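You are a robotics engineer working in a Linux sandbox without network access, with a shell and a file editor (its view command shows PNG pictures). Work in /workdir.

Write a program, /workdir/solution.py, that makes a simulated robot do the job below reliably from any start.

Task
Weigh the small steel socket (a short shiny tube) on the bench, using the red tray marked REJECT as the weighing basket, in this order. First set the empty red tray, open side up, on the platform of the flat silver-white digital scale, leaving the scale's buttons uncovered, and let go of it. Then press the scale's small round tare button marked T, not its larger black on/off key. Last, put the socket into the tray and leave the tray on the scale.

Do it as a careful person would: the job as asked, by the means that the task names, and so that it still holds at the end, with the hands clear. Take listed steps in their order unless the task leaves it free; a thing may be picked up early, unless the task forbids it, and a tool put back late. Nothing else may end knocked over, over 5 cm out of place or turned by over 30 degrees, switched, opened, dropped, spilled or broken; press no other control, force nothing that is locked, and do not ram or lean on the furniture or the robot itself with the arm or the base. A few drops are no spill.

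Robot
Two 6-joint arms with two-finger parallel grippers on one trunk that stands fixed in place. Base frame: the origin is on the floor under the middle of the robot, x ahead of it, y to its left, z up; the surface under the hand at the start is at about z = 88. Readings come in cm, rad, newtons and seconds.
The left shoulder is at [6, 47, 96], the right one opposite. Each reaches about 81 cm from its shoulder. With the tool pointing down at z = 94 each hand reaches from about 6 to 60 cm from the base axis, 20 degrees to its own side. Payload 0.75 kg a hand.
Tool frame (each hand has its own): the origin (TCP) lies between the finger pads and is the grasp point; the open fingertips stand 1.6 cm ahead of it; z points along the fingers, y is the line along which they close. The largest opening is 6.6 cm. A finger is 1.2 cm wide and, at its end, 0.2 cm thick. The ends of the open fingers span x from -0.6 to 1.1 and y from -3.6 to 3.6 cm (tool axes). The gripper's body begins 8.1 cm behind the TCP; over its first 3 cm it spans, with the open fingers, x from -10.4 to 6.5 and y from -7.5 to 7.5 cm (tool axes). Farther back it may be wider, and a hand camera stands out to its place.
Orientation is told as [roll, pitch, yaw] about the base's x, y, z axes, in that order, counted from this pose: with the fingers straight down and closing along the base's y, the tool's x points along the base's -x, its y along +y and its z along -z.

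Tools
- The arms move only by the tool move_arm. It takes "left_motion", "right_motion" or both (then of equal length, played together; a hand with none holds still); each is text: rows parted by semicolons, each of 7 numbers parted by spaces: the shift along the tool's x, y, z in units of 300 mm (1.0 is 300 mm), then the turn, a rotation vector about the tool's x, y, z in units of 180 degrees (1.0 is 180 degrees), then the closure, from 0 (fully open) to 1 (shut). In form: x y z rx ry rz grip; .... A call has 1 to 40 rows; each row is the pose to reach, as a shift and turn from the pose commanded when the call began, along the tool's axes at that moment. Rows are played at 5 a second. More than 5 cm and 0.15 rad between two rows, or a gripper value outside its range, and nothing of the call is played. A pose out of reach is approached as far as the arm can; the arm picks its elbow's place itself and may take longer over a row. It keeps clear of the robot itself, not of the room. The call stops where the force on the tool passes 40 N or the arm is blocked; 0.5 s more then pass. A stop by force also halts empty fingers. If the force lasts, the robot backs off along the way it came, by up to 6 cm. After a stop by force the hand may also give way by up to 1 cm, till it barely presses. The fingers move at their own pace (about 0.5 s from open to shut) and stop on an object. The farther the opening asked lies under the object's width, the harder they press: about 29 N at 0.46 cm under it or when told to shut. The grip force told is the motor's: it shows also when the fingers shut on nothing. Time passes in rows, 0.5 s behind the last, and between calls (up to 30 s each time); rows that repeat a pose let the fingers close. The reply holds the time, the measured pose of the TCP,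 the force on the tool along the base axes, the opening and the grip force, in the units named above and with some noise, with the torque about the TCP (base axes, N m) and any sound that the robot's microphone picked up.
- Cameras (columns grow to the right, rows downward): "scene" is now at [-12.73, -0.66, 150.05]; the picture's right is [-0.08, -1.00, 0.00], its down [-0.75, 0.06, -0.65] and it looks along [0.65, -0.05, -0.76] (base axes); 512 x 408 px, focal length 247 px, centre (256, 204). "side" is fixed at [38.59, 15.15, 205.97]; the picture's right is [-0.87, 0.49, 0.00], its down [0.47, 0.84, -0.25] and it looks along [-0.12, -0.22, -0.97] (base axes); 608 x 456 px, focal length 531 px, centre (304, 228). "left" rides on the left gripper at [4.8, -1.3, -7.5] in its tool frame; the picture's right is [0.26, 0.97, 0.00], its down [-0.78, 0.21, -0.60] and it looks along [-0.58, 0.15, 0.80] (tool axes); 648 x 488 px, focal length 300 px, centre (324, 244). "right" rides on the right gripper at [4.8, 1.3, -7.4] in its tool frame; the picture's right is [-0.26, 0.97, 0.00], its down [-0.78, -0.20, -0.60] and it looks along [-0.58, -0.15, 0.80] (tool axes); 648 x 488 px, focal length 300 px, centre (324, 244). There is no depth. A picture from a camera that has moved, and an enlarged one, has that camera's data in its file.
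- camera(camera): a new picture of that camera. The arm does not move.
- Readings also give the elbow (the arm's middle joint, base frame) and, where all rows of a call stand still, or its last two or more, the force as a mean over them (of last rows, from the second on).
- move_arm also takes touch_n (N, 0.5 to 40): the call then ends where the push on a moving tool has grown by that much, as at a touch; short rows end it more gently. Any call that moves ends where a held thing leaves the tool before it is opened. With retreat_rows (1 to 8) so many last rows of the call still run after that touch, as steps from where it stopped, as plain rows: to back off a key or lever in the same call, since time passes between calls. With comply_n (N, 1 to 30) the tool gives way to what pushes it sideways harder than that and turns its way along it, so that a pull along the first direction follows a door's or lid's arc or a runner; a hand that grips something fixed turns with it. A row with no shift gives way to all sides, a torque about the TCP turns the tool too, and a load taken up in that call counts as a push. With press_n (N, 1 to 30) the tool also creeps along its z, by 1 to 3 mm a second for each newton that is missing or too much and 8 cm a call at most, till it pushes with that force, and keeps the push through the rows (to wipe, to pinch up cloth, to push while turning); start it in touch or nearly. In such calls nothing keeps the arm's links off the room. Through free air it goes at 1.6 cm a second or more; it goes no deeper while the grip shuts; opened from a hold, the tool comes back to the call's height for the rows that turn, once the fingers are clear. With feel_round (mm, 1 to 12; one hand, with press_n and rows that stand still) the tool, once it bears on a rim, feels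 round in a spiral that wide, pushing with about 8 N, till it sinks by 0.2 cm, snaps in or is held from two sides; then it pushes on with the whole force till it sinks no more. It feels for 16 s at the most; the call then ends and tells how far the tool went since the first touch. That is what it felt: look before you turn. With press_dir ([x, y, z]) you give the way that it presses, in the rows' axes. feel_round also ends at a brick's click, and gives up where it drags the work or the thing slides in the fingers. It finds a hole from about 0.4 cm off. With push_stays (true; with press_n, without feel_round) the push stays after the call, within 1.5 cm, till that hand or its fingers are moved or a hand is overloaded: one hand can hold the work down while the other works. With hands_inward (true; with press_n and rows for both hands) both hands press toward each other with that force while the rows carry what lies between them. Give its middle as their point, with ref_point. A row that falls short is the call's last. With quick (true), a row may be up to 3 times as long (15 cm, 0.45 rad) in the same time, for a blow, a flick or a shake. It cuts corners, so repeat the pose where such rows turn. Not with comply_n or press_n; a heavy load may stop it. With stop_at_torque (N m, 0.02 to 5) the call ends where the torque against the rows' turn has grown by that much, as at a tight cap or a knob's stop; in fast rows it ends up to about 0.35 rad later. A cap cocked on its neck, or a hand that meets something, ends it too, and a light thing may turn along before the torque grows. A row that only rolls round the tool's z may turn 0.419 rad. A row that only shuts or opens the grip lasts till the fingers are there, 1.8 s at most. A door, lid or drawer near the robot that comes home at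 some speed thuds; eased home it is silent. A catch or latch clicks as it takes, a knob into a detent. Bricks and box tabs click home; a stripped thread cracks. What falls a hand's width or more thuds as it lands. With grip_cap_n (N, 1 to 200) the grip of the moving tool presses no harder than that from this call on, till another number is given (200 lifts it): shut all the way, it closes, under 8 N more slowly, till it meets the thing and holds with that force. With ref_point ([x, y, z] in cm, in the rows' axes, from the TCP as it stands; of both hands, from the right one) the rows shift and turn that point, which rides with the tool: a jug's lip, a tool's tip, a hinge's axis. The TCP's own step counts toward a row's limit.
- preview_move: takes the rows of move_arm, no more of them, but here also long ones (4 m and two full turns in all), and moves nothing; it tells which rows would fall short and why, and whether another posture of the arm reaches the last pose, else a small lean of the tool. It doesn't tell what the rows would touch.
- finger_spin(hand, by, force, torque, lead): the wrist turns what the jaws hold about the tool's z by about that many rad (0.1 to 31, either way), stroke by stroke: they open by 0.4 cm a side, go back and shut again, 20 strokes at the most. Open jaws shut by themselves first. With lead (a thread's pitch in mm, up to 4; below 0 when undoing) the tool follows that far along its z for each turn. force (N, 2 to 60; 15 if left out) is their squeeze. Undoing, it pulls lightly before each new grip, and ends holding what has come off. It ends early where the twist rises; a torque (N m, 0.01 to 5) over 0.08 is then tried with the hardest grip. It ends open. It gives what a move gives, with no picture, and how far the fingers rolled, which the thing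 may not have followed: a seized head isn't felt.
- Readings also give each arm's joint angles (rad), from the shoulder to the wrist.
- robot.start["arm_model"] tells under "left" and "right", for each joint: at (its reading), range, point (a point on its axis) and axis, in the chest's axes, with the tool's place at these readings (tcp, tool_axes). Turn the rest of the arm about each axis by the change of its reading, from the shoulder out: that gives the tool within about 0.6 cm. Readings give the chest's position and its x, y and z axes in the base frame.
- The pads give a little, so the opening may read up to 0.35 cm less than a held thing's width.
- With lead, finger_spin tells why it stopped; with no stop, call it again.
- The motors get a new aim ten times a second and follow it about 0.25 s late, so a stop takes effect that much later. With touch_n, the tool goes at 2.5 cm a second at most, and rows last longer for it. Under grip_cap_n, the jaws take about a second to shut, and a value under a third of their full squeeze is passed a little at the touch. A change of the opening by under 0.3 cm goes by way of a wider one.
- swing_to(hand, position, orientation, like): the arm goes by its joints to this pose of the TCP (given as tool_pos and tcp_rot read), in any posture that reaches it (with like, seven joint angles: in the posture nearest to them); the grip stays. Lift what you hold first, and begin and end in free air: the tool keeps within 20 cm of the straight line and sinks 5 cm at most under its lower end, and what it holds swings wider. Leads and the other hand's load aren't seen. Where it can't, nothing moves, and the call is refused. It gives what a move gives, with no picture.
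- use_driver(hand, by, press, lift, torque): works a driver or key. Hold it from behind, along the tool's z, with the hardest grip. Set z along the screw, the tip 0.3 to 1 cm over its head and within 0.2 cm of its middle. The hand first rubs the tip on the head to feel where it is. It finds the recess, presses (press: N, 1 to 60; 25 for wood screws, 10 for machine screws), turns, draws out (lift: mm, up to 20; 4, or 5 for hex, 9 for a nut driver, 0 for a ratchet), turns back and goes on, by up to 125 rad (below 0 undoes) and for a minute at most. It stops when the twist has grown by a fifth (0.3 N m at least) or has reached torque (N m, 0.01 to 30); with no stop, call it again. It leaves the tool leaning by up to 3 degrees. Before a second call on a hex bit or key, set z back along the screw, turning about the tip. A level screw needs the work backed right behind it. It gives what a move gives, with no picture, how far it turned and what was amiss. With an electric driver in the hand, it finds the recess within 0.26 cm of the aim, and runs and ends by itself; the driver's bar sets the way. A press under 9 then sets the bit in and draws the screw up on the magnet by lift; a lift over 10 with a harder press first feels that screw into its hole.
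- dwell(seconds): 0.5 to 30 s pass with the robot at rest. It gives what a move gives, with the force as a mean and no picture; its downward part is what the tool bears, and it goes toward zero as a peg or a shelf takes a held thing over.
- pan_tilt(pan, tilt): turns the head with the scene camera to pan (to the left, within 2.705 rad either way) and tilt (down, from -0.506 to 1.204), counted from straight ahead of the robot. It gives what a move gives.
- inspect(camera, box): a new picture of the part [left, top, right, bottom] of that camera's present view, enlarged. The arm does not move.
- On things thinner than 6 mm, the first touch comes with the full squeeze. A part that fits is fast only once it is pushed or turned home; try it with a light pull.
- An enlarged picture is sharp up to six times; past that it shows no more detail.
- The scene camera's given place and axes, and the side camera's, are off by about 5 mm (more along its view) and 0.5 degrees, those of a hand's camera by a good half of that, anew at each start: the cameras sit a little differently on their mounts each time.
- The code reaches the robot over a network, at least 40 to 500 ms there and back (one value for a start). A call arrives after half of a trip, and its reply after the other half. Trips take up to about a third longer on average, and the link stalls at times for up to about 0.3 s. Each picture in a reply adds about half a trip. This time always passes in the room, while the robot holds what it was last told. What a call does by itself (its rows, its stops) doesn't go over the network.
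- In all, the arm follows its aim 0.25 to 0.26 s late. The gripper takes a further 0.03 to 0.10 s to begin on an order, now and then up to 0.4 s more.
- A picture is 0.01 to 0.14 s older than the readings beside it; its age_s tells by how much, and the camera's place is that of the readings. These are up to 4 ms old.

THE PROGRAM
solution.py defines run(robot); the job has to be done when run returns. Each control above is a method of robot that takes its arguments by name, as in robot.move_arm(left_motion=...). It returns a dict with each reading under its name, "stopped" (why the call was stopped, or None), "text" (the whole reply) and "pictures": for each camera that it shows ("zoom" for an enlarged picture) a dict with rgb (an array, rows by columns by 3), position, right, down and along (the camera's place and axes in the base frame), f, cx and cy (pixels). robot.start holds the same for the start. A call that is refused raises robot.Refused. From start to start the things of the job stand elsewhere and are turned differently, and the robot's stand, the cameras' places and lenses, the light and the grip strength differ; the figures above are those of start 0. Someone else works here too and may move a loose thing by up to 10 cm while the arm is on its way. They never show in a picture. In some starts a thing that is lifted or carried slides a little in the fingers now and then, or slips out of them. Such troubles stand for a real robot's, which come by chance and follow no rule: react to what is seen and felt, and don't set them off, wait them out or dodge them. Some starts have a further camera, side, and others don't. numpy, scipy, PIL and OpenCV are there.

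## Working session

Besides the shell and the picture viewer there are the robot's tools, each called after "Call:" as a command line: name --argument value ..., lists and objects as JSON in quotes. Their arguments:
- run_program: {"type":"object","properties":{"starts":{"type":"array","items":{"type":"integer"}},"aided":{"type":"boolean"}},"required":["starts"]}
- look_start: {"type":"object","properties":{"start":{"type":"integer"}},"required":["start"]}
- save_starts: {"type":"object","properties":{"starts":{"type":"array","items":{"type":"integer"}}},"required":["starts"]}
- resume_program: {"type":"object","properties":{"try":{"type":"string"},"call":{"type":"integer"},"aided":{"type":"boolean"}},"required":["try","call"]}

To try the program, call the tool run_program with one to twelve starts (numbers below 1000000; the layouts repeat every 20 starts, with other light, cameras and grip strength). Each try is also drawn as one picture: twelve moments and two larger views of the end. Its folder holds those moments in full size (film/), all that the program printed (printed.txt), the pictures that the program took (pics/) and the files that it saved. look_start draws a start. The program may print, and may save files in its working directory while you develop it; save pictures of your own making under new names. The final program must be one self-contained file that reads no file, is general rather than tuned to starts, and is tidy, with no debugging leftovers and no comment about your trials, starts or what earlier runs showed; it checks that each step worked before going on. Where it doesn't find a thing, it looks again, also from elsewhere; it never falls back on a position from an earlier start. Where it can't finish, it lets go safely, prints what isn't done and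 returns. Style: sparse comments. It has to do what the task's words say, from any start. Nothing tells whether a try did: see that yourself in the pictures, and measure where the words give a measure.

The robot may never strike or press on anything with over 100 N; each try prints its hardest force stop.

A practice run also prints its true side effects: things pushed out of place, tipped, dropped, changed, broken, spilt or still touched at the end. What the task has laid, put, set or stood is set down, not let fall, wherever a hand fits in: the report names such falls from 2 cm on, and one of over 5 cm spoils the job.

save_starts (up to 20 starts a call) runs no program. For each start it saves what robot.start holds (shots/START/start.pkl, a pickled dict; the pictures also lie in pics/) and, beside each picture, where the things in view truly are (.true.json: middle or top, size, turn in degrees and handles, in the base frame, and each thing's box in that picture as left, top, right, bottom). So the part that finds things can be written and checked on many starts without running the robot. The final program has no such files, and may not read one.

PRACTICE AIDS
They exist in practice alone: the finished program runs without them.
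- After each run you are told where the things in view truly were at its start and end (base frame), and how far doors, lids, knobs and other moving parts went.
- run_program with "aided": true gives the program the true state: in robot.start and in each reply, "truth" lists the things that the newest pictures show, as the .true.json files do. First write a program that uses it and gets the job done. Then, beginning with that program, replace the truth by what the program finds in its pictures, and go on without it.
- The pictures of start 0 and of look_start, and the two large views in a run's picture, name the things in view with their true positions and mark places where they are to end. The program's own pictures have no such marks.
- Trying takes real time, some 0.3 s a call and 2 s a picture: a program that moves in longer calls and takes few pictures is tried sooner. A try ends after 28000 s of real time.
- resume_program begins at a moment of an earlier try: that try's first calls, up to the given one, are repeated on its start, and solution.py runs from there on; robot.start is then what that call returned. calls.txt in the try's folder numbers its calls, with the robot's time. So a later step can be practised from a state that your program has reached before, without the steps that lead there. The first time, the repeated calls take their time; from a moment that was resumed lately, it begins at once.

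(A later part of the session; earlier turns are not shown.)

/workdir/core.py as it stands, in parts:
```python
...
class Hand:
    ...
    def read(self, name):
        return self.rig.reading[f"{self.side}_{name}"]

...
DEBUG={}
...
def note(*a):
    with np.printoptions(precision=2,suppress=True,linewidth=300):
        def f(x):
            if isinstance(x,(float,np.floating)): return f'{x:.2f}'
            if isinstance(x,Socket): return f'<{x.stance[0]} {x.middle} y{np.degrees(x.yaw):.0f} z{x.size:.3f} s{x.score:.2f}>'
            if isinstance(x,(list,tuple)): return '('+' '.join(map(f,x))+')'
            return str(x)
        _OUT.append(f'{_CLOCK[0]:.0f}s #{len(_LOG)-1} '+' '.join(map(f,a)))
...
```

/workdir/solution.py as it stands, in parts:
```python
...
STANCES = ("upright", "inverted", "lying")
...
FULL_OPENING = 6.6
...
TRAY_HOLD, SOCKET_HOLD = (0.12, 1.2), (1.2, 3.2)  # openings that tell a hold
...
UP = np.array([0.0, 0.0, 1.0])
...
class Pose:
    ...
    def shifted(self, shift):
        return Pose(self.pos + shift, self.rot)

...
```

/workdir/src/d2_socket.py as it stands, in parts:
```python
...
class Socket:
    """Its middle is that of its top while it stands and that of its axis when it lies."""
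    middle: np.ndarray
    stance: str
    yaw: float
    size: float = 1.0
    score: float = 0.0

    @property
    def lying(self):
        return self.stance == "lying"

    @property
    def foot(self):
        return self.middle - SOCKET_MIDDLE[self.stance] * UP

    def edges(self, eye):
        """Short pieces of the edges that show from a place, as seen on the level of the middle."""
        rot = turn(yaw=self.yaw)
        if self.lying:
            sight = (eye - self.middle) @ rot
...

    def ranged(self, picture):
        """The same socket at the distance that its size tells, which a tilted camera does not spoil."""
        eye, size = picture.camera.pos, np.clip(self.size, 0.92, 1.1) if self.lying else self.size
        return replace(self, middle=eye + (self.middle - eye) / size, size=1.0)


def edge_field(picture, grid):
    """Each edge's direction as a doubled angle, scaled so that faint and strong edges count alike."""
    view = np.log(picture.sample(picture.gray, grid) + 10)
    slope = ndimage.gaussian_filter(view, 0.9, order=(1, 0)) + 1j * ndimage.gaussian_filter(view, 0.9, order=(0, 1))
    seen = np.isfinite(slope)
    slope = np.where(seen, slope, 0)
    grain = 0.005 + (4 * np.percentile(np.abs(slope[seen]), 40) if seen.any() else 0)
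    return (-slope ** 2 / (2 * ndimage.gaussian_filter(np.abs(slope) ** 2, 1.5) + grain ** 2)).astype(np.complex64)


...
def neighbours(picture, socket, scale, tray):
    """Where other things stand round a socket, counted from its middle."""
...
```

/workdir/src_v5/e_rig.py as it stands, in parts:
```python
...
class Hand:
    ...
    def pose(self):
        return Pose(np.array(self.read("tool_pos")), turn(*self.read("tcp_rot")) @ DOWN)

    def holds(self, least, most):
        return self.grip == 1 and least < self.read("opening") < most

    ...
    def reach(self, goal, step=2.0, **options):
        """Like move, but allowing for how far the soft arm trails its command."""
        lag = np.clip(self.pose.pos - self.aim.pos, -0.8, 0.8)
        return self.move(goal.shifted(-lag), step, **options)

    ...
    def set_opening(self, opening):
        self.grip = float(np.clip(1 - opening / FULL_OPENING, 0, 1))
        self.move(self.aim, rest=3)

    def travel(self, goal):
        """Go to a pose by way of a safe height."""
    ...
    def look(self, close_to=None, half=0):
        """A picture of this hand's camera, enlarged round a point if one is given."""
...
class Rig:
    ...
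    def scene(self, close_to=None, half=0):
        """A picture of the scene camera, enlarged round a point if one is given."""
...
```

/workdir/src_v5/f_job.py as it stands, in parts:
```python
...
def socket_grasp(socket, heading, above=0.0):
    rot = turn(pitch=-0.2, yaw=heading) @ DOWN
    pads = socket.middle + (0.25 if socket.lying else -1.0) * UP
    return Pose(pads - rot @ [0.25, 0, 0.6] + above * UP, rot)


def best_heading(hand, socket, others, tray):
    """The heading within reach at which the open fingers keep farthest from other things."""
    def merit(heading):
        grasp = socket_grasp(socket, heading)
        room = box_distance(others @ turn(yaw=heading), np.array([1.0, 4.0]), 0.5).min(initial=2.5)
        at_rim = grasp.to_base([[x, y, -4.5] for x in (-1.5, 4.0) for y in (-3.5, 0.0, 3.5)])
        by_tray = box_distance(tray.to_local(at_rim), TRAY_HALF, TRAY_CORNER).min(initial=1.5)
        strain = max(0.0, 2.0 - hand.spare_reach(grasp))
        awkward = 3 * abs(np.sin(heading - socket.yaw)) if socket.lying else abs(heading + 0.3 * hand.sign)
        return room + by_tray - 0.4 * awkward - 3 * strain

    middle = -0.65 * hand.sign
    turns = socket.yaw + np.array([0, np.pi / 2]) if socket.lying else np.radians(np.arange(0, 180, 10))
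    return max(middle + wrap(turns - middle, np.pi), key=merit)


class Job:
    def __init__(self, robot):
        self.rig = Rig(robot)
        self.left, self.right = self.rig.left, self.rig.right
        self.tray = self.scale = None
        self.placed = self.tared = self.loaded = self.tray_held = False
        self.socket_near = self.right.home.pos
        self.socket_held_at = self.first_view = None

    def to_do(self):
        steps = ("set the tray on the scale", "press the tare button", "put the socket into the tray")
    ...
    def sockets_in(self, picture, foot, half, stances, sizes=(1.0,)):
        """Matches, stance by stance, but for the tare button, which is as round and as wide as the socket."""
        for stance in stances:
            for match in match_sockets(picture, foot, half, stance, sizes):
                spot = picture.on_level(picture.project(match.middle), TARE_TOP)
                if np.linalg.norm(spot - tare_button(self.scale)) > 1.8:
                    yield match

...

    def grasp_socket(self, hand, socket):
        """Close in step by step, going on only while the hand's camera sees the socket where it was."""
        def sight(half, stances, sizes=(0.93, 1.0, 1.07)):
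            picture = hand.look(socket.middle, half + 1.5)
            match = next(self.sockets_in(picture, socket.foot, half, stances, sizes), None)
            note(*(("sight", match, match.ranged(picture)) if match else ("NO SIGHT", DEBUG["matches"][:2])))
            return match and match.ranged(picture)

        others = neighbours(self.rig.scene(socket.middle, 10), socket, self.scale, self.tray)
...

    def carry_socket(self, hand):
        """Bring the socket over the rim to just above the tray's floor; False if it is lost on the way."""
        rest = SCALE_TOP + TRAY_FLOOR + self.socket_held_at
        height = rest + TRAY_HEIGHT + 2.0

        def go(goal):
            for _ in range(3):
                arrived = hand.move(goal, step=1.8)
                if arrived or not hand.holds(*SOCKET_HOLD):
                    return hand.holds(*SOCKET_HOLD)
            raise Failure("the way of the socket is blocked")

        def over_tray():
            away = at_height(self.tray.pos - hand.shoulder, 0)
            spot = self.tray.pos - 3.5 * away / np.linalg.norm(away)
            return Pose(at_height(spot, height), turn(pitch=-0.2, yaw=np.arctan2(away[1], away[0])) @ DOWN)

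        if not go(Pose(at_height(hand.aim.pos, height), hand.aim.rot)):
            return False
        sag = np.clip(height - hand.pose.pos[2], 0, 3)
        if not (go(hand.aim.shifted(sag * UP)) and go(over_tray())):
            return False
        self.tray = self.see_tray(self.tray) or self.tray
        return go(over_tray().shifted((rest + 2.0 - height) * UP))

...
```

```bash
cd /workdir && grep -n "" runs/023_start10/out.txt | sed -n '/FORCED/,$p' | head -75 | cut -d: -f2- | cut -c1-210; echo; grep -n "" runs/023_start7/out.txt | sed -n '/FORCED/,$p' | head -50 | cut -d: -f2- | cut -c1-210; cat li.py mp.py
```

```text
97s #49 FORCED DROP at row 0 2
99s #49 right to [ 40.12 -24.61 101.05] lag [ 0.1  -0.06 -1.21] F (10.90 8.60 2.70) open 0.00 stopped in row 0: forced None
100s #49 right to [ 40.22 -24.67 104.  ] lag [-0.22 -0.25 -0.43] F (0.60 -0.30 -9.00) open 0.00 None None
104s #49 right to [ 26. -54. 113.] lag [-0.66 -0.29 -0.4 ] F (-6.60 4.50 -9.80) open 0.00 None None
105s #51 tray ([36.69 -4.12 94.84] [-0.2  0.   0.5]) [30 30 30 30]
105s #53 scale [32.71 -6.96 89.8 ] 0.57 15.66 [1.75 2.34]
105s #53 placed? off [-0.09 -0.01  0.04] free 2.16 yaw -0.02 tilt 0.22
105s #54 changed [ 39.76 -24.07  88.  ]
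105s #55 changed [ 35.24 -39.72  88.  ]
105s #56 moved <l [ 35.61 -40.5   88.92] y73 z1.015 s0.67>
116s #57 right to [ 35.65 -40.38 105.  ] lag [-0.3  -0.21 -0.28] F (-9.00 -0.70 -3.70) open 4.60 None None
116s #57 right to [ 35.65 -40.38  98.81] lag [ 0.14 -0.12 -0.04] F (1.50 0.60 6.30) open 4.60 None None
116s #59 sight <l [ 35.14 -41.24  88.92] y70 z0.994 s0.66> <l [ 35.15 -41.21  88.83] y70 z1.000 s0.66>
116s #59 heading 70.40
122s #59 right to [ 35.06 -40.97  94.25] lag [-0.02 -0.01  0.04] F (1.70 2.00 6.60) open 4.60 None None
122s #61 sight <l [ 35.15 -41.11  88.83] y71 z0.934 s0.59> <l [ 35.38 -40.74  87.98] y71 z1.000 s0.59>
124s #61 right to [ 35.44 -40.61  91.33] lag [-0.07  0.02 -0.06] F (1.00 -1.20 6.50) open 4.60 None None
124s #63 sight <l [ 35.31 -40.77  87.98] y70 z0.929 s0.51> <l [ 35.55 -40.37  87.22] y70 z1.000 s0.51>
127s #63 right to [ 35.66 -40.27  88.16] lag [-0.1  -0.2   1.56] F (0.40 -1.00 0.50) open 4.60 stopped in row 6 (right hand): the force on the tool changed by as much as was asked; the commanded pose now l None
127s #65 sight <l [ 35.55 -40.35  87.22] y74 z0.969 s0.56> <l [ 35.65 -40.17  86.92] y74 z1.000 s0.56>
127s #65 miss [-0.05  0.01  1.96]
129s #65 right to [ 35.6  -40.26  89.05] lag [-0.03 -0.2   0.66] F (4.00 -5.90 16.70) open 4.60 None None
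129s #67 sight <l [ 35.67 -40.21  86.92] y74 z0.999 s0.57> <l [ 35.67 -40.21  86.92] y74 z1.000 s0.57>
129s #67 miss [-0.01 -0.01  1.94]
133s #67 right to [ 35.6  -40.26 104.  ] lag [-0.31  0.02 -0.7 ] F (0.90 0.80 -9.10) open 4.60 None None
137s #67 right to [ 26. -54. 113.] lag [ 0.26  0.11 -0.4 ] F (0.80 -0.10 -8.50) open 4.60 None None
138s #69 tray ([36.68 -4.12 94.84] [-0.2  0.1  0.5]) [30 30 30 30]
138s #71 scale [32.7  -6.96 89.8 ] 0.55 15.66 [1.75 2.33]
138s #71 placed? off [-0.09  0.    0.04] free 2.15 yaw -0.02 tilt 0.25
138s #72 changed [ 39.76 -24.07  88.  ]
138s #73 changed [ 35.24 -39.72  88.  ]
138s #74 moved <l [ 35.61 -40.5   88.92] y72 z1.016 s0.67>
148s #75 right to [ 35.65 -40.38 105.  ] lag [-0.2  -0.17 -0.25] F (-3.90 -1.10 1.30) open 4.60 None None
149s #75 right to [ 35.65 -40.38  98.81] lag [ 0.02 -0.    0.03] F (2.00 -0.80 6.10) open 4.60 None None
149s #77 sight <l [ 35.13 -41.23  88.92] y70 z1.000 s0.69> <l [ 35.13 -41.23  88.92] y70 z1.000 s0.69>
149s #77 heading 70.37
154s #77 right to [ 35.15 -41.11  94.28] lag [-0.05  0.1  -0.03] F (2.40 -0.60 6.40) open 4.60 None None
154s #79 sight <l [ 35.12 -41.13  88.92] y70 z0.937 s0.56> <l [ 35.33 -40.77  88.12] y70 z1.000 s0.56>
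157s #79 right to [ 35.43 -40.75  91.54] lag [ 0.01 -0.14  0.03] F (2.80 -0.20 6.00) open 4.60 None None
157s #81 sight <l [ 35.41 -40.82  88.12] y70 z1.093 s0.58> <l [ 35.14 -41.29  88.98] y70 z1.000 s0.58>
159s #81 right to [ 35.17 -41.04  89.83] lag [-0.02  0.02  0.02] F (2.40 0.30 6.70) open 4.60 None None
159s #83 sight <l [ 35.12 -41.12  88.98] y69 z0.934 s0.51> <l [ 35.35 -40.74  88.44] y69 z1.000 s0.51>
159s #83 miss [-0.34 -0.09  0.6 ]
162s #83 right to [ 35.41 -40.64  89.32] lag [-0.18 -0.39  0.39] F (-11.40 -7.90 22.70) open 4.68 None None
162s #85 sight <l [ 35.21 -41.04  88.44] y69 z0.914 s0.47> <l [ 35.49 -40.56  87.75] y69 z1.000 s0.47>
162s #85 miss [-0.43 -0.09  1.18]
166s #85 right to [ 35.41 -40.64 104.  ] lag [-0.19 -0.1  -1.2 ] F (0.00 0.30 -8.10) open 4.60 None None
169s #85 right to [ 26. -54. 113.] lag [ 0.16  0.02 -0.77] F (0.50 0.50 -8.20) open 4.60 None None
170s #87 tray ([36.69 -4.12 94.84] [-0.3  0.   0.5]) [30 30 30 30]
170s #89 scale [32.7  -6.96 89.8 ] 0.58 15.66 [1.75 2.34]
170s #89 placed? off [-0.08 -0.01  0.04] free 2.15 yaw -0.05 tilt 0.26
170s #90 changed [ 39.76 -24.07  88.  ]
170s #91 changed [ 35.24 -39.72  88.  ]
170s #92 moved <l [ 35.61 -40.5   88.92] y73 z1.014 s0.67>
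180s #93 right to [ 35.65 -40.38 105.  ] lag [-0.32 -0.19 -0.33] F (-6.90 -2.20 -2.00) open 4.60 None None
181s #93 right to [ 35.65 -40.38  98.81] lag [-0.04  0.04  0.11] F (0.80 -0.60 7.00) open 4.60 None None
181s #95 sight <l [ 34.87 -41.21  88.92] y73 z0.933 s0.57> <l [ 35.03 -40.88  87.73] y73 z1.000 s0.57>
181s #95 heading 73.19
186s #95 right to [ 35.11 -40.8   93.  ] lag [-0.23 -0.07  0.2 ] F (1.80 0.70 6.40) open 4.60 None None
186s #97 sight <l [ 35.3  -40.78  87.73] y70 z0.916 s0.56> <l [ 35.6  -40.28  86.68] y70 z1.000 s0.56>
188s #97 right to [ 35.86 -40.09  89.87] lag [-0.15 -0.01  0.09] F (2.50 -1.20 6.40) open 4.60 None None
188s #99 sight <l [ 35.63 -40.23  86.68] y75 z0.913 s0.54> <l [ 35.88 -39.76  85.82] y75 z1.000 s0.54>
190s #99 right to [ 36.07 -39.63  86.62] lag [-0.28 -0.43  3.11] F (-0.70 -1.90 0.70) open 4.60 stopped in row 3 (right hand): the force on the tool changed by as much as was asked; the commanded pose now l Non
190s #101 sight <l [ 35.88 -39.72  85.82] y76 z0.999 s0.52> <l [ 35.88 -39.71  85.81] y76 z1.000 s0.52>
190s #101 miss [0.13 0.02 3.07]
193s #101 right to [ 35.86 -40.06  89.02] lag [-0.02 -0.    0.71] F (0.70 -1.00 19.00) open 4.64 None None
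193s #103 sight <l [ 35.87 -39.74  85.81] y75 z1.003 s0.50> <l [ 35.86 -39.75  85.84] y75 z1.000 s0.50>
193s #103 miss [0.18 0.07 3.03]
197s #103 right to [ 35.86 -40.06 104.  ] lag [-0.11 -0.1  -0.82] F (0.50 -0.10 -8.80) open 4.60 None None
201s #103 right to [ 26. -54. 113.] lag [ 0.2   0.17 -0.54] F (1.20 0.50 -7.80) open 4.60 None None
202s #105 tray ([36.69 -4.12 94.84] [-0.3  0.1  0.5]) [30 30 30 30]
202s #107 scale [32.7  -6.96 89.8 ] 0.57 15.66 [1.75 2.33]
202s #107 placed? off [-0.09 -0.    0.04] free 2.15 yaw -0.04 tilt 0.27
202s #108 changed [ 39.76 -24.07  88.  ]
202s #109 changed [ 35.24 -39.72  88.  ]

105s #48 FORCED DROP at row 1 2
107s #48 right to [ 48.09 -41.23 101.89] lag [-0.18 -0.06 -0.47] F (-13.30 -7.00 -3.40) open 0.00 stopped in row 0: forced None
108s #48 right to [ 47.91 -41.29 104.  ] lag [ 0.06  0.04 -0.56] F (-8.40 -4.20 -6.50) open 0.00 None None
111s #48 right to [ 26. -54. 113.] lag [ 0.31  0.1  -0.55] F (3.50 -0.40 -6.50) open 0.00 None None
112s #50 tray ([ 36.1  -10.5   94.87] [-0.1  0.2 -0.7]) [30 30 30 30]
112s #52 scale [ 32.08 -13.25  89.8 ] -0.29 15.67 [1.81 2.35]
112s #52 placed? off [-0.1  -0.03  0.07] free 2.06 yaw -0.42 tilt 0.22
112s #53 changed [ 49.08 -43.93  88.  ]
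112s #54 changed [ 48.18 -57.17  88.  ]
112s #55 moved <l [ 47.71 -58.5   88.92] y71 z0.974 s0.46>
124s #56 right to [ 47.75 -58.38 105.  ] lag [-0.2  -0.09 -0.49] F (-16.00 5.70 -7.40) open 4.56 None None
125s #56 right to [ 47.75 -58.38  98.81] lag [-0.18 -0.15 -0.1 ] F (0.90 -1.10 5.20) open 4.56 None None
125s #58 sight <l [ 48.33 -58.94  88.92] y82 z1.090 s0.55> <l [ 47.98 -59.32  90.26] y82 z1.000 s0.55>
125s #58 heading 82.03
131s #58 right to [ 48.18 -59.05  95.75] lag [-0.12  0.13 -0.18] F (-2.70 1.40 3.30) open 4.56 None None
131s #60 sight <l [ 47.86 -59.5   90.26] y81 z0.976 s0.50> <l [ 47.92 -59.37  89.97] y81 z1.000 s0.50>
134s #60 right to [ 48.06 -59.38  93.54] lag [0.02 0.2  0.99] F (2.70 -1.40 22.20) open 4.44 None None
134s #62 sight <l [ 47.95 -59.33  89.97] y82 z0.887 s0.53> <l [ 48.16 -58.84  89.01] y82 z1.000 s0.53>
136s #62 right to [ 48.15 -58.91  89.1 ] lag [-0.13 -0.24  5.5 ] F (-9.40 3.40 0.50) open 4.51 stopped in row 3 (right hand): the force on the tool changed by as much as was asked; the commanded pose now l None
136s #64 sight <l [ 48.21 -58.57  89.01] y83 z0.900 s0.59> <l [ 48.45 -58.02  87.97] y83 z1.000 s0.59>
136s #64 miss [-0.13 -0.27  5.89]
139s #64 right to [ 48.34 -59.25  93.91] lag [-0.12  0.12  0.66] F (-7.30 -0.50 6.50) open 4.51 None None
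139s #66 sight <l [ 48.5  -58.03  87.97] y82 z0.975 s0.60> <l [ 48.57 -57.85  87.63] y82 z1.000 s0.60>
139s #66 miss [-0.21 -0.17  6.22]
142s #66 right to [ 48.56 -58.94  93.26] lag [-0.16 -0.17  1.27] F (-5.80 -2.90 16.90) open 4.39 None None
142s #68 sight <l [ 48.6  -57.86  87.63] y83 z0.998 s0.59> <l [ 48.6  -57.85  87.6 ] y83 z1.000 s0.59>
142s #68 miss [-0.18 -0.02  6.2 ]
146s #68 right to [ 48.56 -58.94 104.  ] lag [-0.02  0.4  -1.46] F (3.00 -0.30 -6.70) open 4.56 None None
150s #68 right to [ 26. -54. 113.] lag [-0.16  0.06 -0.7 ] F (9.50 -3.90 6.60) open 4.56 None None
151s #70 tray ([ 36.1  -10.5   94.86] [-0.2  0.2 -0.7]) [30 30 30 30]
151s #72 scale [ 32.07 -13.24  89.8 ] -0.26 15.67 [1.81 2.35]
151s #72 placed? off [-0.08 -0.04  0.06] free 2.07 yaw -0.45 tilt 0.22
151s #73 changed [ 49.08 -43.93  88.  ]
151s #74 changed [ 48.18 -57.17  88.  ]
151s #75 moved <l [ 47.71 -58.5   88.92] y71 z0.974 s0.45>
162s #76 right to [ 47.75 -58.38 105.  ] lag [-0.24 -0.01 -0.52] F (-15.70 6.30 -6.60) open 4.56 None None
164s #76 right to [ 47.75 -58.38  98.81] lag [-0.18 -0.09  0.02] F (0.00 -0.70 5.80) open 4.56 None None
164s #78 sight <l [ 48.48 -58.74  88.92] y82 z0.944 s0.61> <l [ 48.74 -58.45  87.95] y82 z1.000 s0.61>
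164s #78 heading 81.94
169s #78 right to [ 48.94 -58.24  93.31] lag [-0.38 -0.32  1.25] F (-6.40 -2.80 22.80) open 4.37 None None
169s #80 sight <l [ 48.58 -58.09  87.95] y82 z0.981 s0.56> <l [ 48.63 -57.97  87.7 ] y82 z1.000 s0.56>
171s #80 right to [ 49.03 -57.53  90.29] lag [-0.48 -1.03  4.39] F (-13.60 4.10 -2.70) open 4.20 stopped in row 2 (right hand): the force on the tool passed its limit at 54 N (the readings are from after the No
174s #80 right to [ 48.55 -58.56 104.  ] lag [ 0.35 -0.01 -1.63] F (1.60 -0.10 -8.80) open 4.61 None None
178s #80 right to [ 26. -54. 113.] lag [ 0.49 -0.07 -0.3 ] F (11.10 -4.00 6.50) open 4.61 None None
179s #82 tray ([ 36.1  -10.5   94.86] [-0.2  0.2 -0.7]) [30 30 30 30]
179s #84 scale [ 32.08 -13.24  89.8 ] -0.25 15.67 [1.81 2.35]
179s #84 placed? off [-0.09 -0.04  0.06] free 2.07 yaw -0.45 tilt 0.23
179s #85 changed [ 49.08 -43.93  88.  ]
179s #86 changed [ 48.18 -57.17  88.  ]
179s #87 moved <l [ 47.71 -58.5   88.92] y71 z0.973 s0.46>
import sys,pickle,numpy as np,glob
from PIL import Image, ImageDraw
# li.py cols width run:idx,idx ...
cols,w=int(sys.argv[1]),int(sys.argv[2]); ims=[]
for a in sys.argv[3:]:
    run,tags=a.split(':'); L=pickle.load(open(f'runs/{run}/log.pkl','rb'))
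    for t in tags.split(','):
        ims.append((run+' #'+t,L[int(t)][1]['rgb']))
h=int(w*0.78); im=Image.new('RGB',(w*cols,h*((len(ims)+cols-1)//cols)))
for k,(n,a) in enumerate(ims):
    a=Image.fromarray(np.asarray(a,np.uint8)); s=min(w/a.width,h/a.height); a=a.resize((int(a.width*s),int(a.height*s)),Image.LANCZOS)
    ImageDraw.Draw(a).text((3,3),n,fill=(255,255,0)); im.paste(a,(w*(k%cols),h*(k//cols)))
im.save('pics/m.png')
import sys
from PIL import Image, ImageDraw
cols,w=int(sys.argv[1]),int(sys.argv[2]); ims=[]
for a in sys.argv[3:]:
    run,tags=a.split(':')
    for t in tags.split(','): ims.append((run+' '+t,Image.open(f'runs/{run}/pics/{t}.png').convert('RGB')))
h=int(w*0.8); im=Image.new('RGB',(w*cols,h*((len(ims)+cols-1)//cols)))
for k,(n,a) in enumerate(ims):
    s=min(w/a.width,h/a.height); a=a.resize((int(a.width*s),int(a.height*s)),Image.LANCZOS)
    ImageDraw.Draw(a).text((3,3),n,fill=(255,255,0)); im.paste(a,(w*(k%cols),h*(k//cols)))
im.save('pics/m.png')
```

```bash
cd /workdir && python3 li.py 5 380 023_start10:56,59,61,63,65 023_start7:55,57,59,63,77; ls runs/023_start7/film
```

```text
00_0s.png
01_19s.png
02_51s.png
03_74s.png
04_103s.png
05_139s.png
06_179s.png
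07_217s.png
08_281s.png
09_317s.png
10_337s.png
11_359s.png
```

View /workdir/pics/m.png

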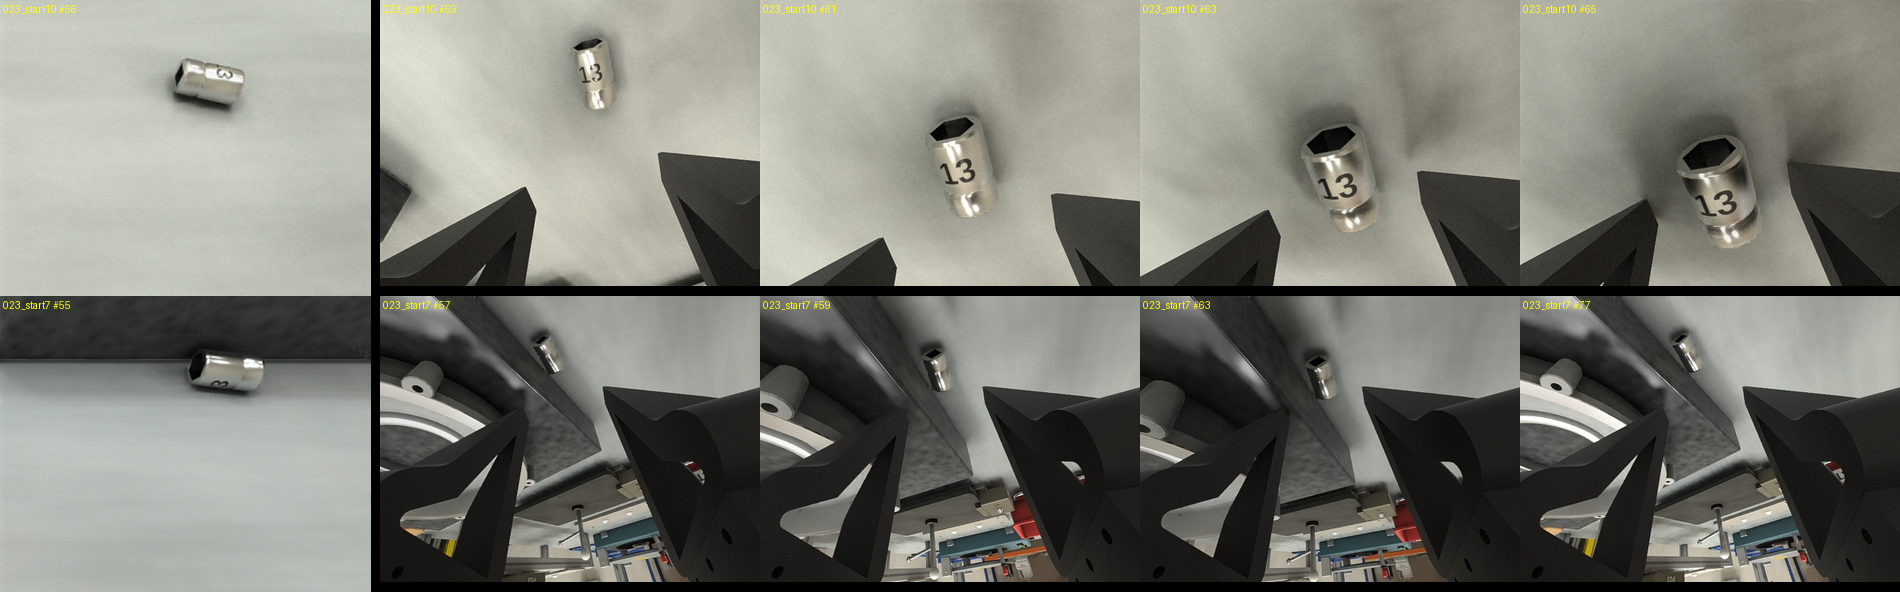

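View /workdir/runs/023_start7/film.png

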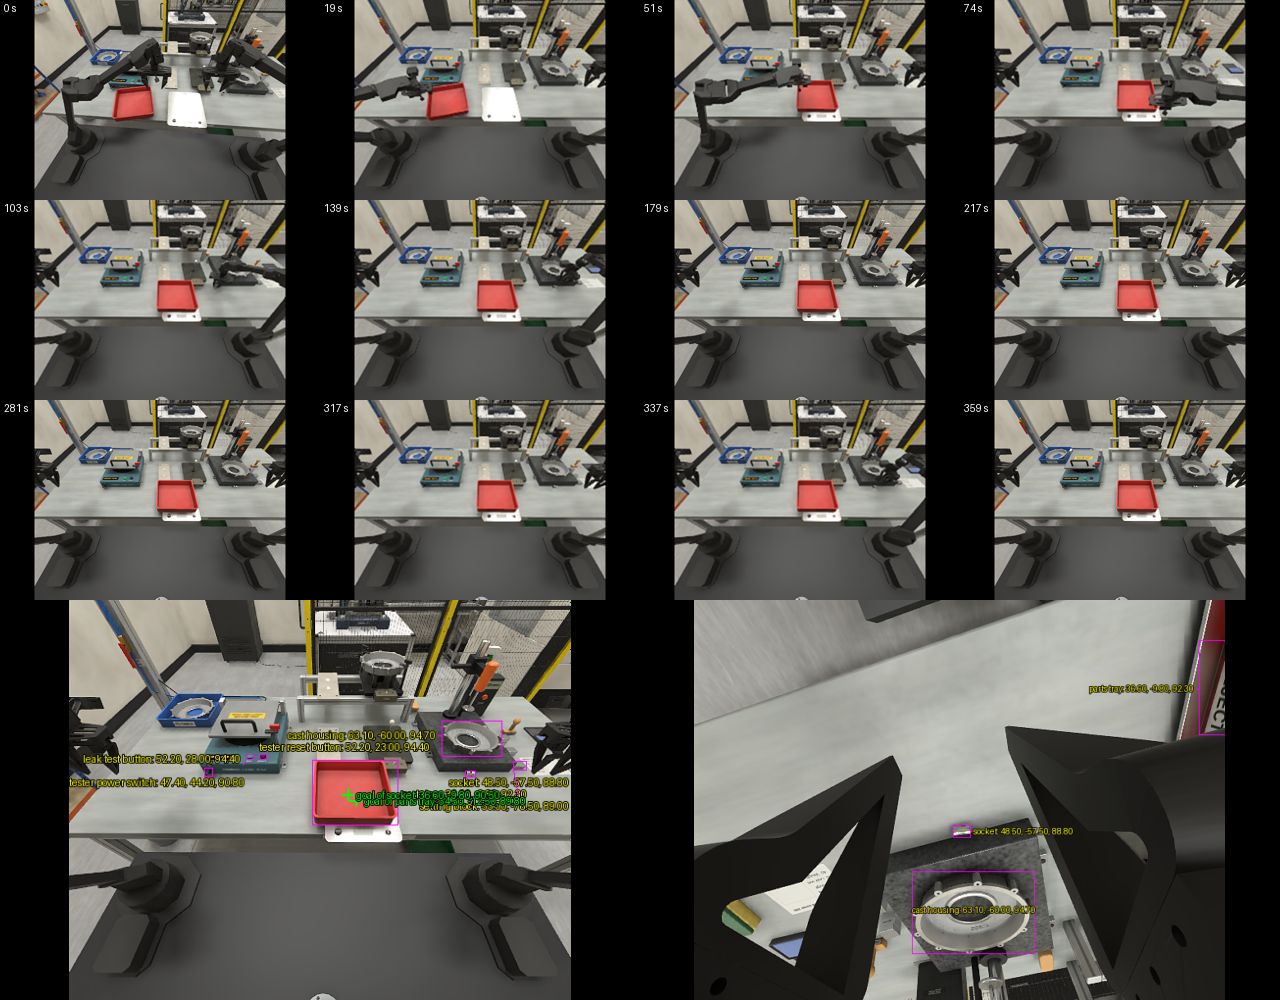

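```bash
cd /workdir && python3 - <<'E'
import glob,re,numpy as np
R=[];Z=[]
for f in sorted(glob.glob('runs/*/out.txt')):
    L=open(f).read().splitlines()
    for i,l in enumerate(L):
        if ' heading ' in l:
            n=0
            for m in L[i+1:i+6]:
                g=re.search(r'to \[(.*?)\] lag \[(.*?)\] F \((.*?)\)',m)
                if g and n<2 and float(g.group(1).split()[2])<100:
                    n+=1; R.append((float(g.group(3).split()[2]),float(g.group(2).split()[2]),f[5:-8],n))
        g=re.search(r'sight <u .*<u \[(.*?)\]',l)
        if g: Z.append(float(g.group(1).split()[2]))
F=np.array([r[0] for r in R]); print(len(R),np.percentile(F,[0,5,50,95,99,100]))
print(sorted(R,reverse=True)[:22])
print(len(Z),np.percentile(Z,[0,1,5,50,95,99,100]))
E
grep -l "left the tool\|leaves the tool\|slipped" runs/*/out.txt; grep -h "stopped in" runs/*/out.txt | grep -v "as was asked\|forced\|passed its limit" | cut -c1-260 | head
```

```text
267 [-2.7    1.49   6.4    8.1   33.002 34.1  ]
[(34.1, 2.05, '014_start1', 1), (34.1, 1.88, '023_start7', 2), (33.2, 1.85, '023_start7', 2), (32.9, 1.82, '023_start7', 2), (31.5, 1.76, '023_start7', 2), (22.8, 1.25, '023_start7', 1), (22.2, 0.99, '023_start7', 2), (21.5, 1.22, '023_start7', 1), (9.1, 0.59, '008_start16', 2), (8.6, 0.15, '013_start7', 1), (8.4, 0.65, '008_start16', 1), (8.1, 0.28, '013_start3', 2), (8.1, 0.21, '015_start1', 1), (8.1, 0.21, '014_start1', 2), (8.1, 0.2, '015_start1', 2), (8.1, -0.17, '015_start30', 2), (8.0, 0.19, '014_start1', 1), (7.9, 0.56, '008_start16', 1), (7.9, 0.52, '013_start7', 2), (7.9, 0.04, '014_start4', 2), (7.8, 0.64, '009_start21', 2), (7.8, 0.25, '015_start21', 1)]
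338 [89.79   89.8737 90.01   90.59   90.9815 91.0689 91.11  ]
runs/009_start26/out.txt
runs/012_start39/out.txt
runs/013_start0/out.txt
runs/014_start1/out.txt
runs/015_start30/out.txt
runs/016_start15/out.txt
runs/016_start30/out.txt
runs/017_start43/out.txt
runs/019_start44/out.txt
runs/019_start50/out.txt
95s #51 right to [44.29 -7.61 99.27] lag [  1.59 -10.41  -0.91] F (17.40 11.50 3.30) open 0.00 stopped in row 7 (right hand): the held thing left the tool; the commanded pose is now the measured one None
33s #17 left to [ 40.53  20.19 104.  ] lag [-0.03  0.18 -5.4 ] F (4.30 -4.60 4.80) open 0.00 stopped in row 1 (left hand): the held thing left the tool; the commanded pose is now the measured one None
29s #16 left to [35.71 14.03 96.62] lag [-0.1   2.21 -0.48] F (6.50 -11.90 0.90) open 0.00 stopped in row 18 (left hand): the held thing left the tool; the commanded pose is now the measured one None
162s #89 right to [ 26.34 -16.15  97.95] lag [-0.07 -0.2  -5.28] F (1.00 2.80 6.40) open 0.00 stopped in row 5 (right hand): the held thing left the tool; the commanded pose is now the measured one click
27s #15 left to [29.4  33.46 99.63] lag [-0.11  0.09 -1.05] F (1.00 -1.00 2.20) open 0.00 stopped in row 9 (left hand): the held thing left the tool; the commanded pose is now the measured one None
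54s #30 left to [27.09 35.56 99.46] lag [-0.18 -0.   -0.4 ] F (-7.80 7.60 -8.30) open 0.00 stopped in row 5 (left hand): the held thing left the tool; the commanded pose is now the measured one None
37s #16 left to [ 39.16  36.42 104.  ] lag [-0.34  0.04 -7.7 ] F (2.10 -1.10 3.70) open 0.00 stopped in row 1 (left hand): the held thing left the tool; the commanded pose is now the measured one None
64s #27 left to [37.83 36.71 97.08] lag [-0.25  0.07 -1.63] F (2.60 -3.50 5.90) open 0.00 stopped in row 3 (left hand): the held thing left the tool; the commanded pose is now the measured one None
33s #17 left to [38.    6.15 95.97] lag [-1.06  7.55 -1.14] F (9.10 -16.90 -0.40) open 0.00 stopped in row 12 (left hand): the held thing left the tool; the commanded pose is now the measured one None
39s #16 left to [41.35 19.07 97.57] lag [-0.24  1.52 -0.89] F (8.10 -10.40 1.60) open 0.00 stopped in row 9 (left hand): the held thing left the tool; the commanded pose is now the measured one None
```

```bash
cd /workdir && python3 - <<'E'
import glob,re,numpy as np
Z=[]
for f in sorted(glob.glob('runs/*/out.txt')):
    if int(f[5:8])<10: continue
    L=open(f).read().splitlines()
    for i,l in enumerate(L[:-1]):
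        g=re.search(r'sight <[ui] .*<[ui] \[(.*?)\]',l)
        if g and ' miss ' in L[i+1]: Z.append((float(g.group(1).split()[2]),f[5:-8]))
z=np.array([a for a,b in Z]); print(len(z),np.percentile(z,[0,5,25,50,75,95,100])); print(sorted(Z)[:10])
E
grep -h -A3 "sight <l" runs/023_start{4,12,26,30}/out.txt runs/016*/out.txt runs/015_start6/out.txt | grep "sight\|miss\|open [12]" | cut -c1-150
```

```text
72 [89.98  90.01  90.39  90.63  90.835 90.997 91.11 ]
[(89.98, '019_start33'), (90.0, '014_start1'), (90.0, '014_start1'), (90.01, '014_start1'), (90.01, '014_start1'), (90.01, '014_start1'), (90.03, '012_start33'), (90.13, '014_start1'), (90.14, '019_start53'), (90.23, '013_start5')]
111s #59 sight <l [ 47.56 -45.77  88.92] y114 z0.962 s0.84> <l [ 47.5  -45.49  88.29] y114 z1.000 s0.84>
116s #61 sight <l [ 47.56 -45.29  88.29] y111 z0.991 s0.67> <l [ 47.55 -45.23  88.18] y111 z1.000 s0.67>
118s #63 sight <l [ 47.42 -45.11  88.18] y114 z0.999 s0.66> <l [ 47.42 -45.11  88.17] y114 z1.000 s0.66>
121s #65 sight <l [ 47.41 -44.89  88.17] y112 z1.029 s0.59> <l [ 47.45 -45.07  88.39] y112 z1.000 s0.59>
121s #65 miss [ 0.05 -0.03  0.39]
124s #65 right to [ 47.47 -44.8   89.68] lag [-0.32 -0.07  0.07] F (-11.30 -0.10 0.70) open 1.84 None None
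126s #65 right to [ 47.47 -44.8   98.95] lag [-0.12 -0.04 -1.4 ] F (-1.40 0.00 -10.20) open 1.60 None None
110s #56 sight <l [ 42.42 -55.46  88.92] y99 z1.000 s0.68> <l [ 42.42 -55.46  88.92] y99 z1.000 s0.68>
115s #58 sight <l [ 42.4  -55.41  88.92] y95 z0.943 s0.65> <l [ 42.43 -55.04  88.2 ] y95 z1.000 s0.65>
117s #60 sight <l [ 42.43 -55.02  88.2 ] y96 z1.032 s0.63> <l [ 42.41 -55.21  88.51] y96 z1.000 s0.63>
120s #62 sight <l [ 42.4  -55.16  88.51] y96 z1.012 s0.67> <l [ 42.39 -55.23  88.61] y96 z1.000 s0.67>
120s #62 miss [ 0.39 -0.02  0.26]
123s #62 right to [ 42.38 -54.79  89.83] lag [-0.2   0.05  0.06] F (-0.60 1.00 -0.60) open 1.82 None None
125s #62 right to [ 42.38 -54.79  99.09] lag [-0.03  0.1  -1.32] F (0.20 -0.60 -9.30) open 1.82 None None
114s #62 sight <l [ 33.18 -20.9   88.92] y171 z0.991 s0.53> <l [ 33.2  -20.83  88.76] y171 z1.000 s0.53>
120s #64 sight <l [ 33.3  -20.98  88.76] y171 z0.999 s0.51> <l [ 33.3  -20.97  88.75] y171 z1.000 s0.51>
122s #66 sight <l [ 33.43 -20.86  88.75] y172 z1.034 s0.67> <l [ 33.35 -21.06  89.08] y172 z1.000 s0.67>
124s #68 sight <l [ 33.34 -21.17  89.08] y171 z1.005 s0.67> <l [ 33.32 -21.2   89.12] y171 z1.000 s0.67>
124s #68 miss [ 0.2  -0.13  0.13]
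127s #68 right to [ 33.34 -20.81  90.19] lag [-0.07 -0.04 -0.09] F (3.90 2.60 10.70) open 2.73 None None
129s #68 right to [ 33.34 -20.81  99.3 ] lag [-0.26 -0.24 -1.68] F (0.00 1.50 -9.10) open 2.73 None None
103s #58 sight <l [ 43.8  -23.55  88.92] y13 z1.008 s0.55> <l [ 43.75 -23.55  89.05] y13 z1.000 s0.55>
108s #60 sight <l [ 43.77 -23.77  89.05] y4 z1.010 s0.60> <l [ 43.71 -23.77  89.17] y4 z1.000 s0.60>
110s #62 sight <l [ 43.75 -23.68  89.17] y9 z0.938 s0.55> <l [ 44.16 -23.66  88.52] y9 z1.000 s0.55>
113s #64 sight <l [ 44.2  -23.69  88.52] y6 z1.055 s0.56> <l [ 43.87 -23.69  88.93] y6 z1.000 s0.56>
113s #64 miss [ 0.01  0.02 -0.05]
116s #64 right to [ 44.25 -23.71  89.81] lag [-0.28 -0.12 -0.06] F (0.50 1.30 0.30) open 1.83 None None
118s #64 right to [ 44.25 -23.71  98.95] lag [-0.33 -0.25 -1.4 ] F (-0.80 -0.70 -7.80) open 1.83 None None
215s #94 sight <l [ 35.01 -38.6   88.92] y47 z1.136 s0.65> <l [ 34.55 -38.98  90.4 ] y47 z1.000 s0.65>
221s #96 sight <l [ 34.58 -38.89  90.4 ] y39 z0.938 s0.74> <l [ 34.9  -38.69  89.64] y39 z1.000 s0.74>
224s #98 sight <l [ 34.92 -38.78  89.64] y43 z0.941 s0.77> <l [ 35.23 -38.59  89.04] y43 z1.000 s0.77>
228s #100 sight <l [ 35.16 -38.54  89.04] y39 z1.008 s0.48> <l [ 35.12 -38.57  89.09] y39 z1.000 s0.48>
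228s #100 miss [-0.02 -0.05 -0.09]
231s #100 right to [ 35.31 -38.38  89.89] lag [-0.13  0.   -0.07] F (3.40 -1.20 8.00) open 1.83 None None
233s #100 right to [ 35.31 -38.38  98.52] lag [-0.29 -0.04 -1.21] F (-1.00 0.90 -10.10) open 1.83 None None
133s #72 sight <l [ 35.21 -24.6   88.92] y152 z0.952 s0.77> <l [ 35.35 -24.39  88.1 ] y152 z1.000 s0.77>
138s #74 sight <l [ 35.61 -23.95  88.1 ] y154 z1.048 s0.87> <l [ 35.42 -24.18  88.63] y154 z1.000 s0.87>
139s #76 sight <l [ 35.4  -24.15  88.63] y154 z1.002 s0.83> <l [ 35.39 -24.16  88.65] y154 z1.000 s0.83>
142s #78 sight <l [ 35.44 -24.12  88.65] y153 z1.032 s0.80> <l [ 35.32 -24.27  88.89] y153 z1.000 s0.80>
142s #78 miss [ 0.09  0.03 -0.04]
145s #78 right to [ 35.45 -24.    89.76] lag [-0.21 -0.24 -0.  ] F (-6.20 -4.50 0.00) open 2.73 None None
147s #78 right to [ 35.45 -24.    98.46] lag [-0.22 -0.14 -1.09] F (-0.20 -0.30 -10.00) open 2.73 None None
138s #62 sight <l [ 43.84 -22.22  88.92] y110 z1.093 s0.55> <l [ 43.85 -22.89  90.26] y110 z1.000 s0.55>
144s #64 sight <l [ 44.2  -23.09  90.26] y95 z0.925 s0.53> <l [ 44.18 -22.61  89.36] y95 z1.000 s0.53>
146s #66 sight <l [ 44.13 -22.55  89.36] y99 z0.902 s0.59> <l [ 44.06 -22.02  88.54] y99 z1.000 s0.59>
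150s #68 sight <l [ 44.07 -22.1   88.54] y100 z1.053 s0.76> <l [ 44.1  -22.41  88.92] y100 z1.000 s0.76>
150s #68 miss [0.35 0.03 0.14]
153s #68 right to [ 43.97 -21.77  90.05] lag [-0.16 -0.27 -0.01] F (-3.10 -1.70 -0.30) open 1.84 None None
156s #68 right to [ 43.97 -21.77  98.74] lag [-0.09 -0.26 -1.42] F (1.20 0.60 -8.90) open 1.84 None None
137s #61 sight <l [ 46.44 -23.45  88.92] y135 z0.983 s0.60> <l [ 46.4  -23.32  88.65] y135 z1.000 s0.60>
145s #63 sight <l [ 46.4  -23.67  88.65] y123 z1.006 s0.62> <l [ 46.37 -23.69  88.71] y123 z1.000 s0.62>
148s #65 sight <l [ 46.29 -23.84  88.71] y118 z1.012 s0.56> <l [ 46.23 -23.87  88.82] y118 z1.000 s0.56>
151s #67 sight <l [ 46.21 -23.96  88.82] y121 z1.004 s0.52> <l [ 46.19 -23.97  88.85] y121 z1.000 s0.52>
151s #67 miss [ 0.31 -0.01  0.6 ]
154s #69 sight <l [ 46.76 -23.8   88.85] y122 z1.042 s0.56> <l [ 46.53 -23.94  89.14] y122 z1.000 s0.56>
154s #69 miss [-0.21 -0.21 -0.04]
157s #69 right to [ 46.36 -23.95  89.86] lag [-0.23  0.35  0.06] F (5.20 4.00 14.30) open 2.75 None None
159s #69 right to [ 46.36 -23.95  98.62] lag [-0.29 -0.   -2.32] F (0.40 2.00 -7.70) open 2.72 None None
```

```bash
cd /workdir && python3 - <<'E'
p='src/d2_socket.py'; s=open(p).read()
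old=s[s.index('    def ranged(self, picture):'):s.index('def edge_field')]
s=s.replace(old,'''    def ranged(self, picture):
        """The same socket at the distance that the size of its top tells, which a tilted camera does not spoil."""
        eye = picture.camera.pos
        return replace(self, middle=self.middle if self.lying else eye + (self.middle - eye) / self.size, size=1.0)


''')
open(p,'w').write(s)

p='src/e_rig.py'; s=open(p).read()
s=s.replace('''    def holds(self, least, most):''','''    @property
    def bears_down(self):
        return self.read("ft_force")[2] > 16

    def holds(self, least, most):''')
open(p,'w').write(s)

p='src/f_job.py'; s=open(p).read()
s=s.replace('''def best_heading(hand, socket, others, tray):
    """The heading within reach at which the open fingers keep farthest from other things."""
''','''def best_heading(hand, socket, others, tray, missed):
    """The heading within reach at which the open fingers keep farthest from other things and from failed grasps."""
    failed = np.array([heading for place, heading in missed if np.linalg.norm(place - socket.middle) < 3])

''')
s=s.replace('''        awkward = 3 * abs(np.sin(heading - socket.yaw)) if socket.lying else abs(heading + 0.3 * hand.sign)
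        return room + by_tray - 0.4 * awkward - 3 * strain
''','''        awkward = 2 * abs(np.sin(heading - socket.yaw)) if socket.lying else abs(heading + 0.3 * hand.sign)
        return room + by_tray - 0.4 * awkward - 3 * strain - np.sum(np.cos(heading - failed) ** 4)
''')
s=s.replace('''        self.socket_held_at = self.first_view = None
''','''        self.socket_held_at = self.first_view = None
        self.missed = []
''')
old=s[s.index('    def grasp_socket(self, hand, socket):'):s.index('    def carry_socket')]
s=s.replace(old,'''    def sight_socket(self, hand, socket, half=2.5, stances=None, sizes=(0.93, 1.0, 1.07)):
        picture = hand.look(socket.middle, half + 1.5)
        match = next(self.sockets_in(picture, socket.foot, half, stances or [socket.stance], sizes), None)
        note(*(("sight", match, match.ranged(picture)) if match else ("NO SIGHT", DEBUG["matches"][:2])))
        return match and match.ranged(picture)

    def grasp_socket(self, hand, socket):
        others = neighbours(self.rig.scene(socket.middle, 10), socket, self.scale, self.tray)
        hand.grip = 1 - 4.6 / FULL_OPENING
        hand.travel(socket_grasp(socket, best_heading(hand, socket, others, self.tray, self.missed), 9))
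        stances = sorted(STANCES, key=lambda stance: stance != socket.stance or socket.lying)
        socket = self.sight_socket(hand, socket, 5.5, stances, (0.87, 0.93, 1.0, 1.07, 1.15))
        if socket is None:
            return False
        heading = best_heading(hand, socket, others, self.tray, self.missed)
        note("heading", np.degrees(heading))
        if self.close_in(hand, socket, heading):
            hand.set_opening(0)
        if not hand.holds(*SOCKET_HOLD):
            self.missed.append((socket.middle, heading))
        return hand.holds(*SOCKET_HOLD)

    def close_in(self, hand, socket, heading):
        """Go down step by step while the hand's camera sees the socket; True once it is between the fingers."""
        for above in (4.5, 2.5):
            free = hand.reach(socket_grasp(socket, heading, above)) and not hand.bears_down
            socket = free and self.sight_socket(hand, socket)
            if not socket:
                return False

        # The height of a lying socket is hard to see, so the fingertips feel for what it lies on.
        goal = socket_grasp(socket, heading)
        hand.reach(goal.shifted(-0.9 * socket.lying * UP), step=0.5, touch_n=8)
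        if socket.lying:
            socket.middle = socket.middle + np.clip(hand.pose.pos[2] + 0.1 - goal.pos[2], -0.8, 0.5) * UP

        for corrections in range(4):
            socket = self.sight_socket(hand, socket)
            if socket is None:
                return False
            goal = socket_grasp(socket, heading)
            miss = (goal.pos - hand.pose.pos) @ goal.rot
            note("miss", miss)
            if np.all(np.abs(miss) < np.add([0.4, 0.5, 0.5], 0.15 * corrections)):
                return True
            if hand.bears_down:
                break
            hand.reach(Pose(hand.pose.pos + goal.rot @ np.clip(miss, -1.0, [1.0, 1.0, 0.7]), goal.rot), rest=2)
        return False

''')
open(p,'w').write(s)
E
python3 build.py dev x_drop.py; awk 'length>120' src/*.py | grep -v "note(\|DEBUG"; python3 -m pyflakes solution.py 2>/dev/null | head
```

```text
(no output)
```

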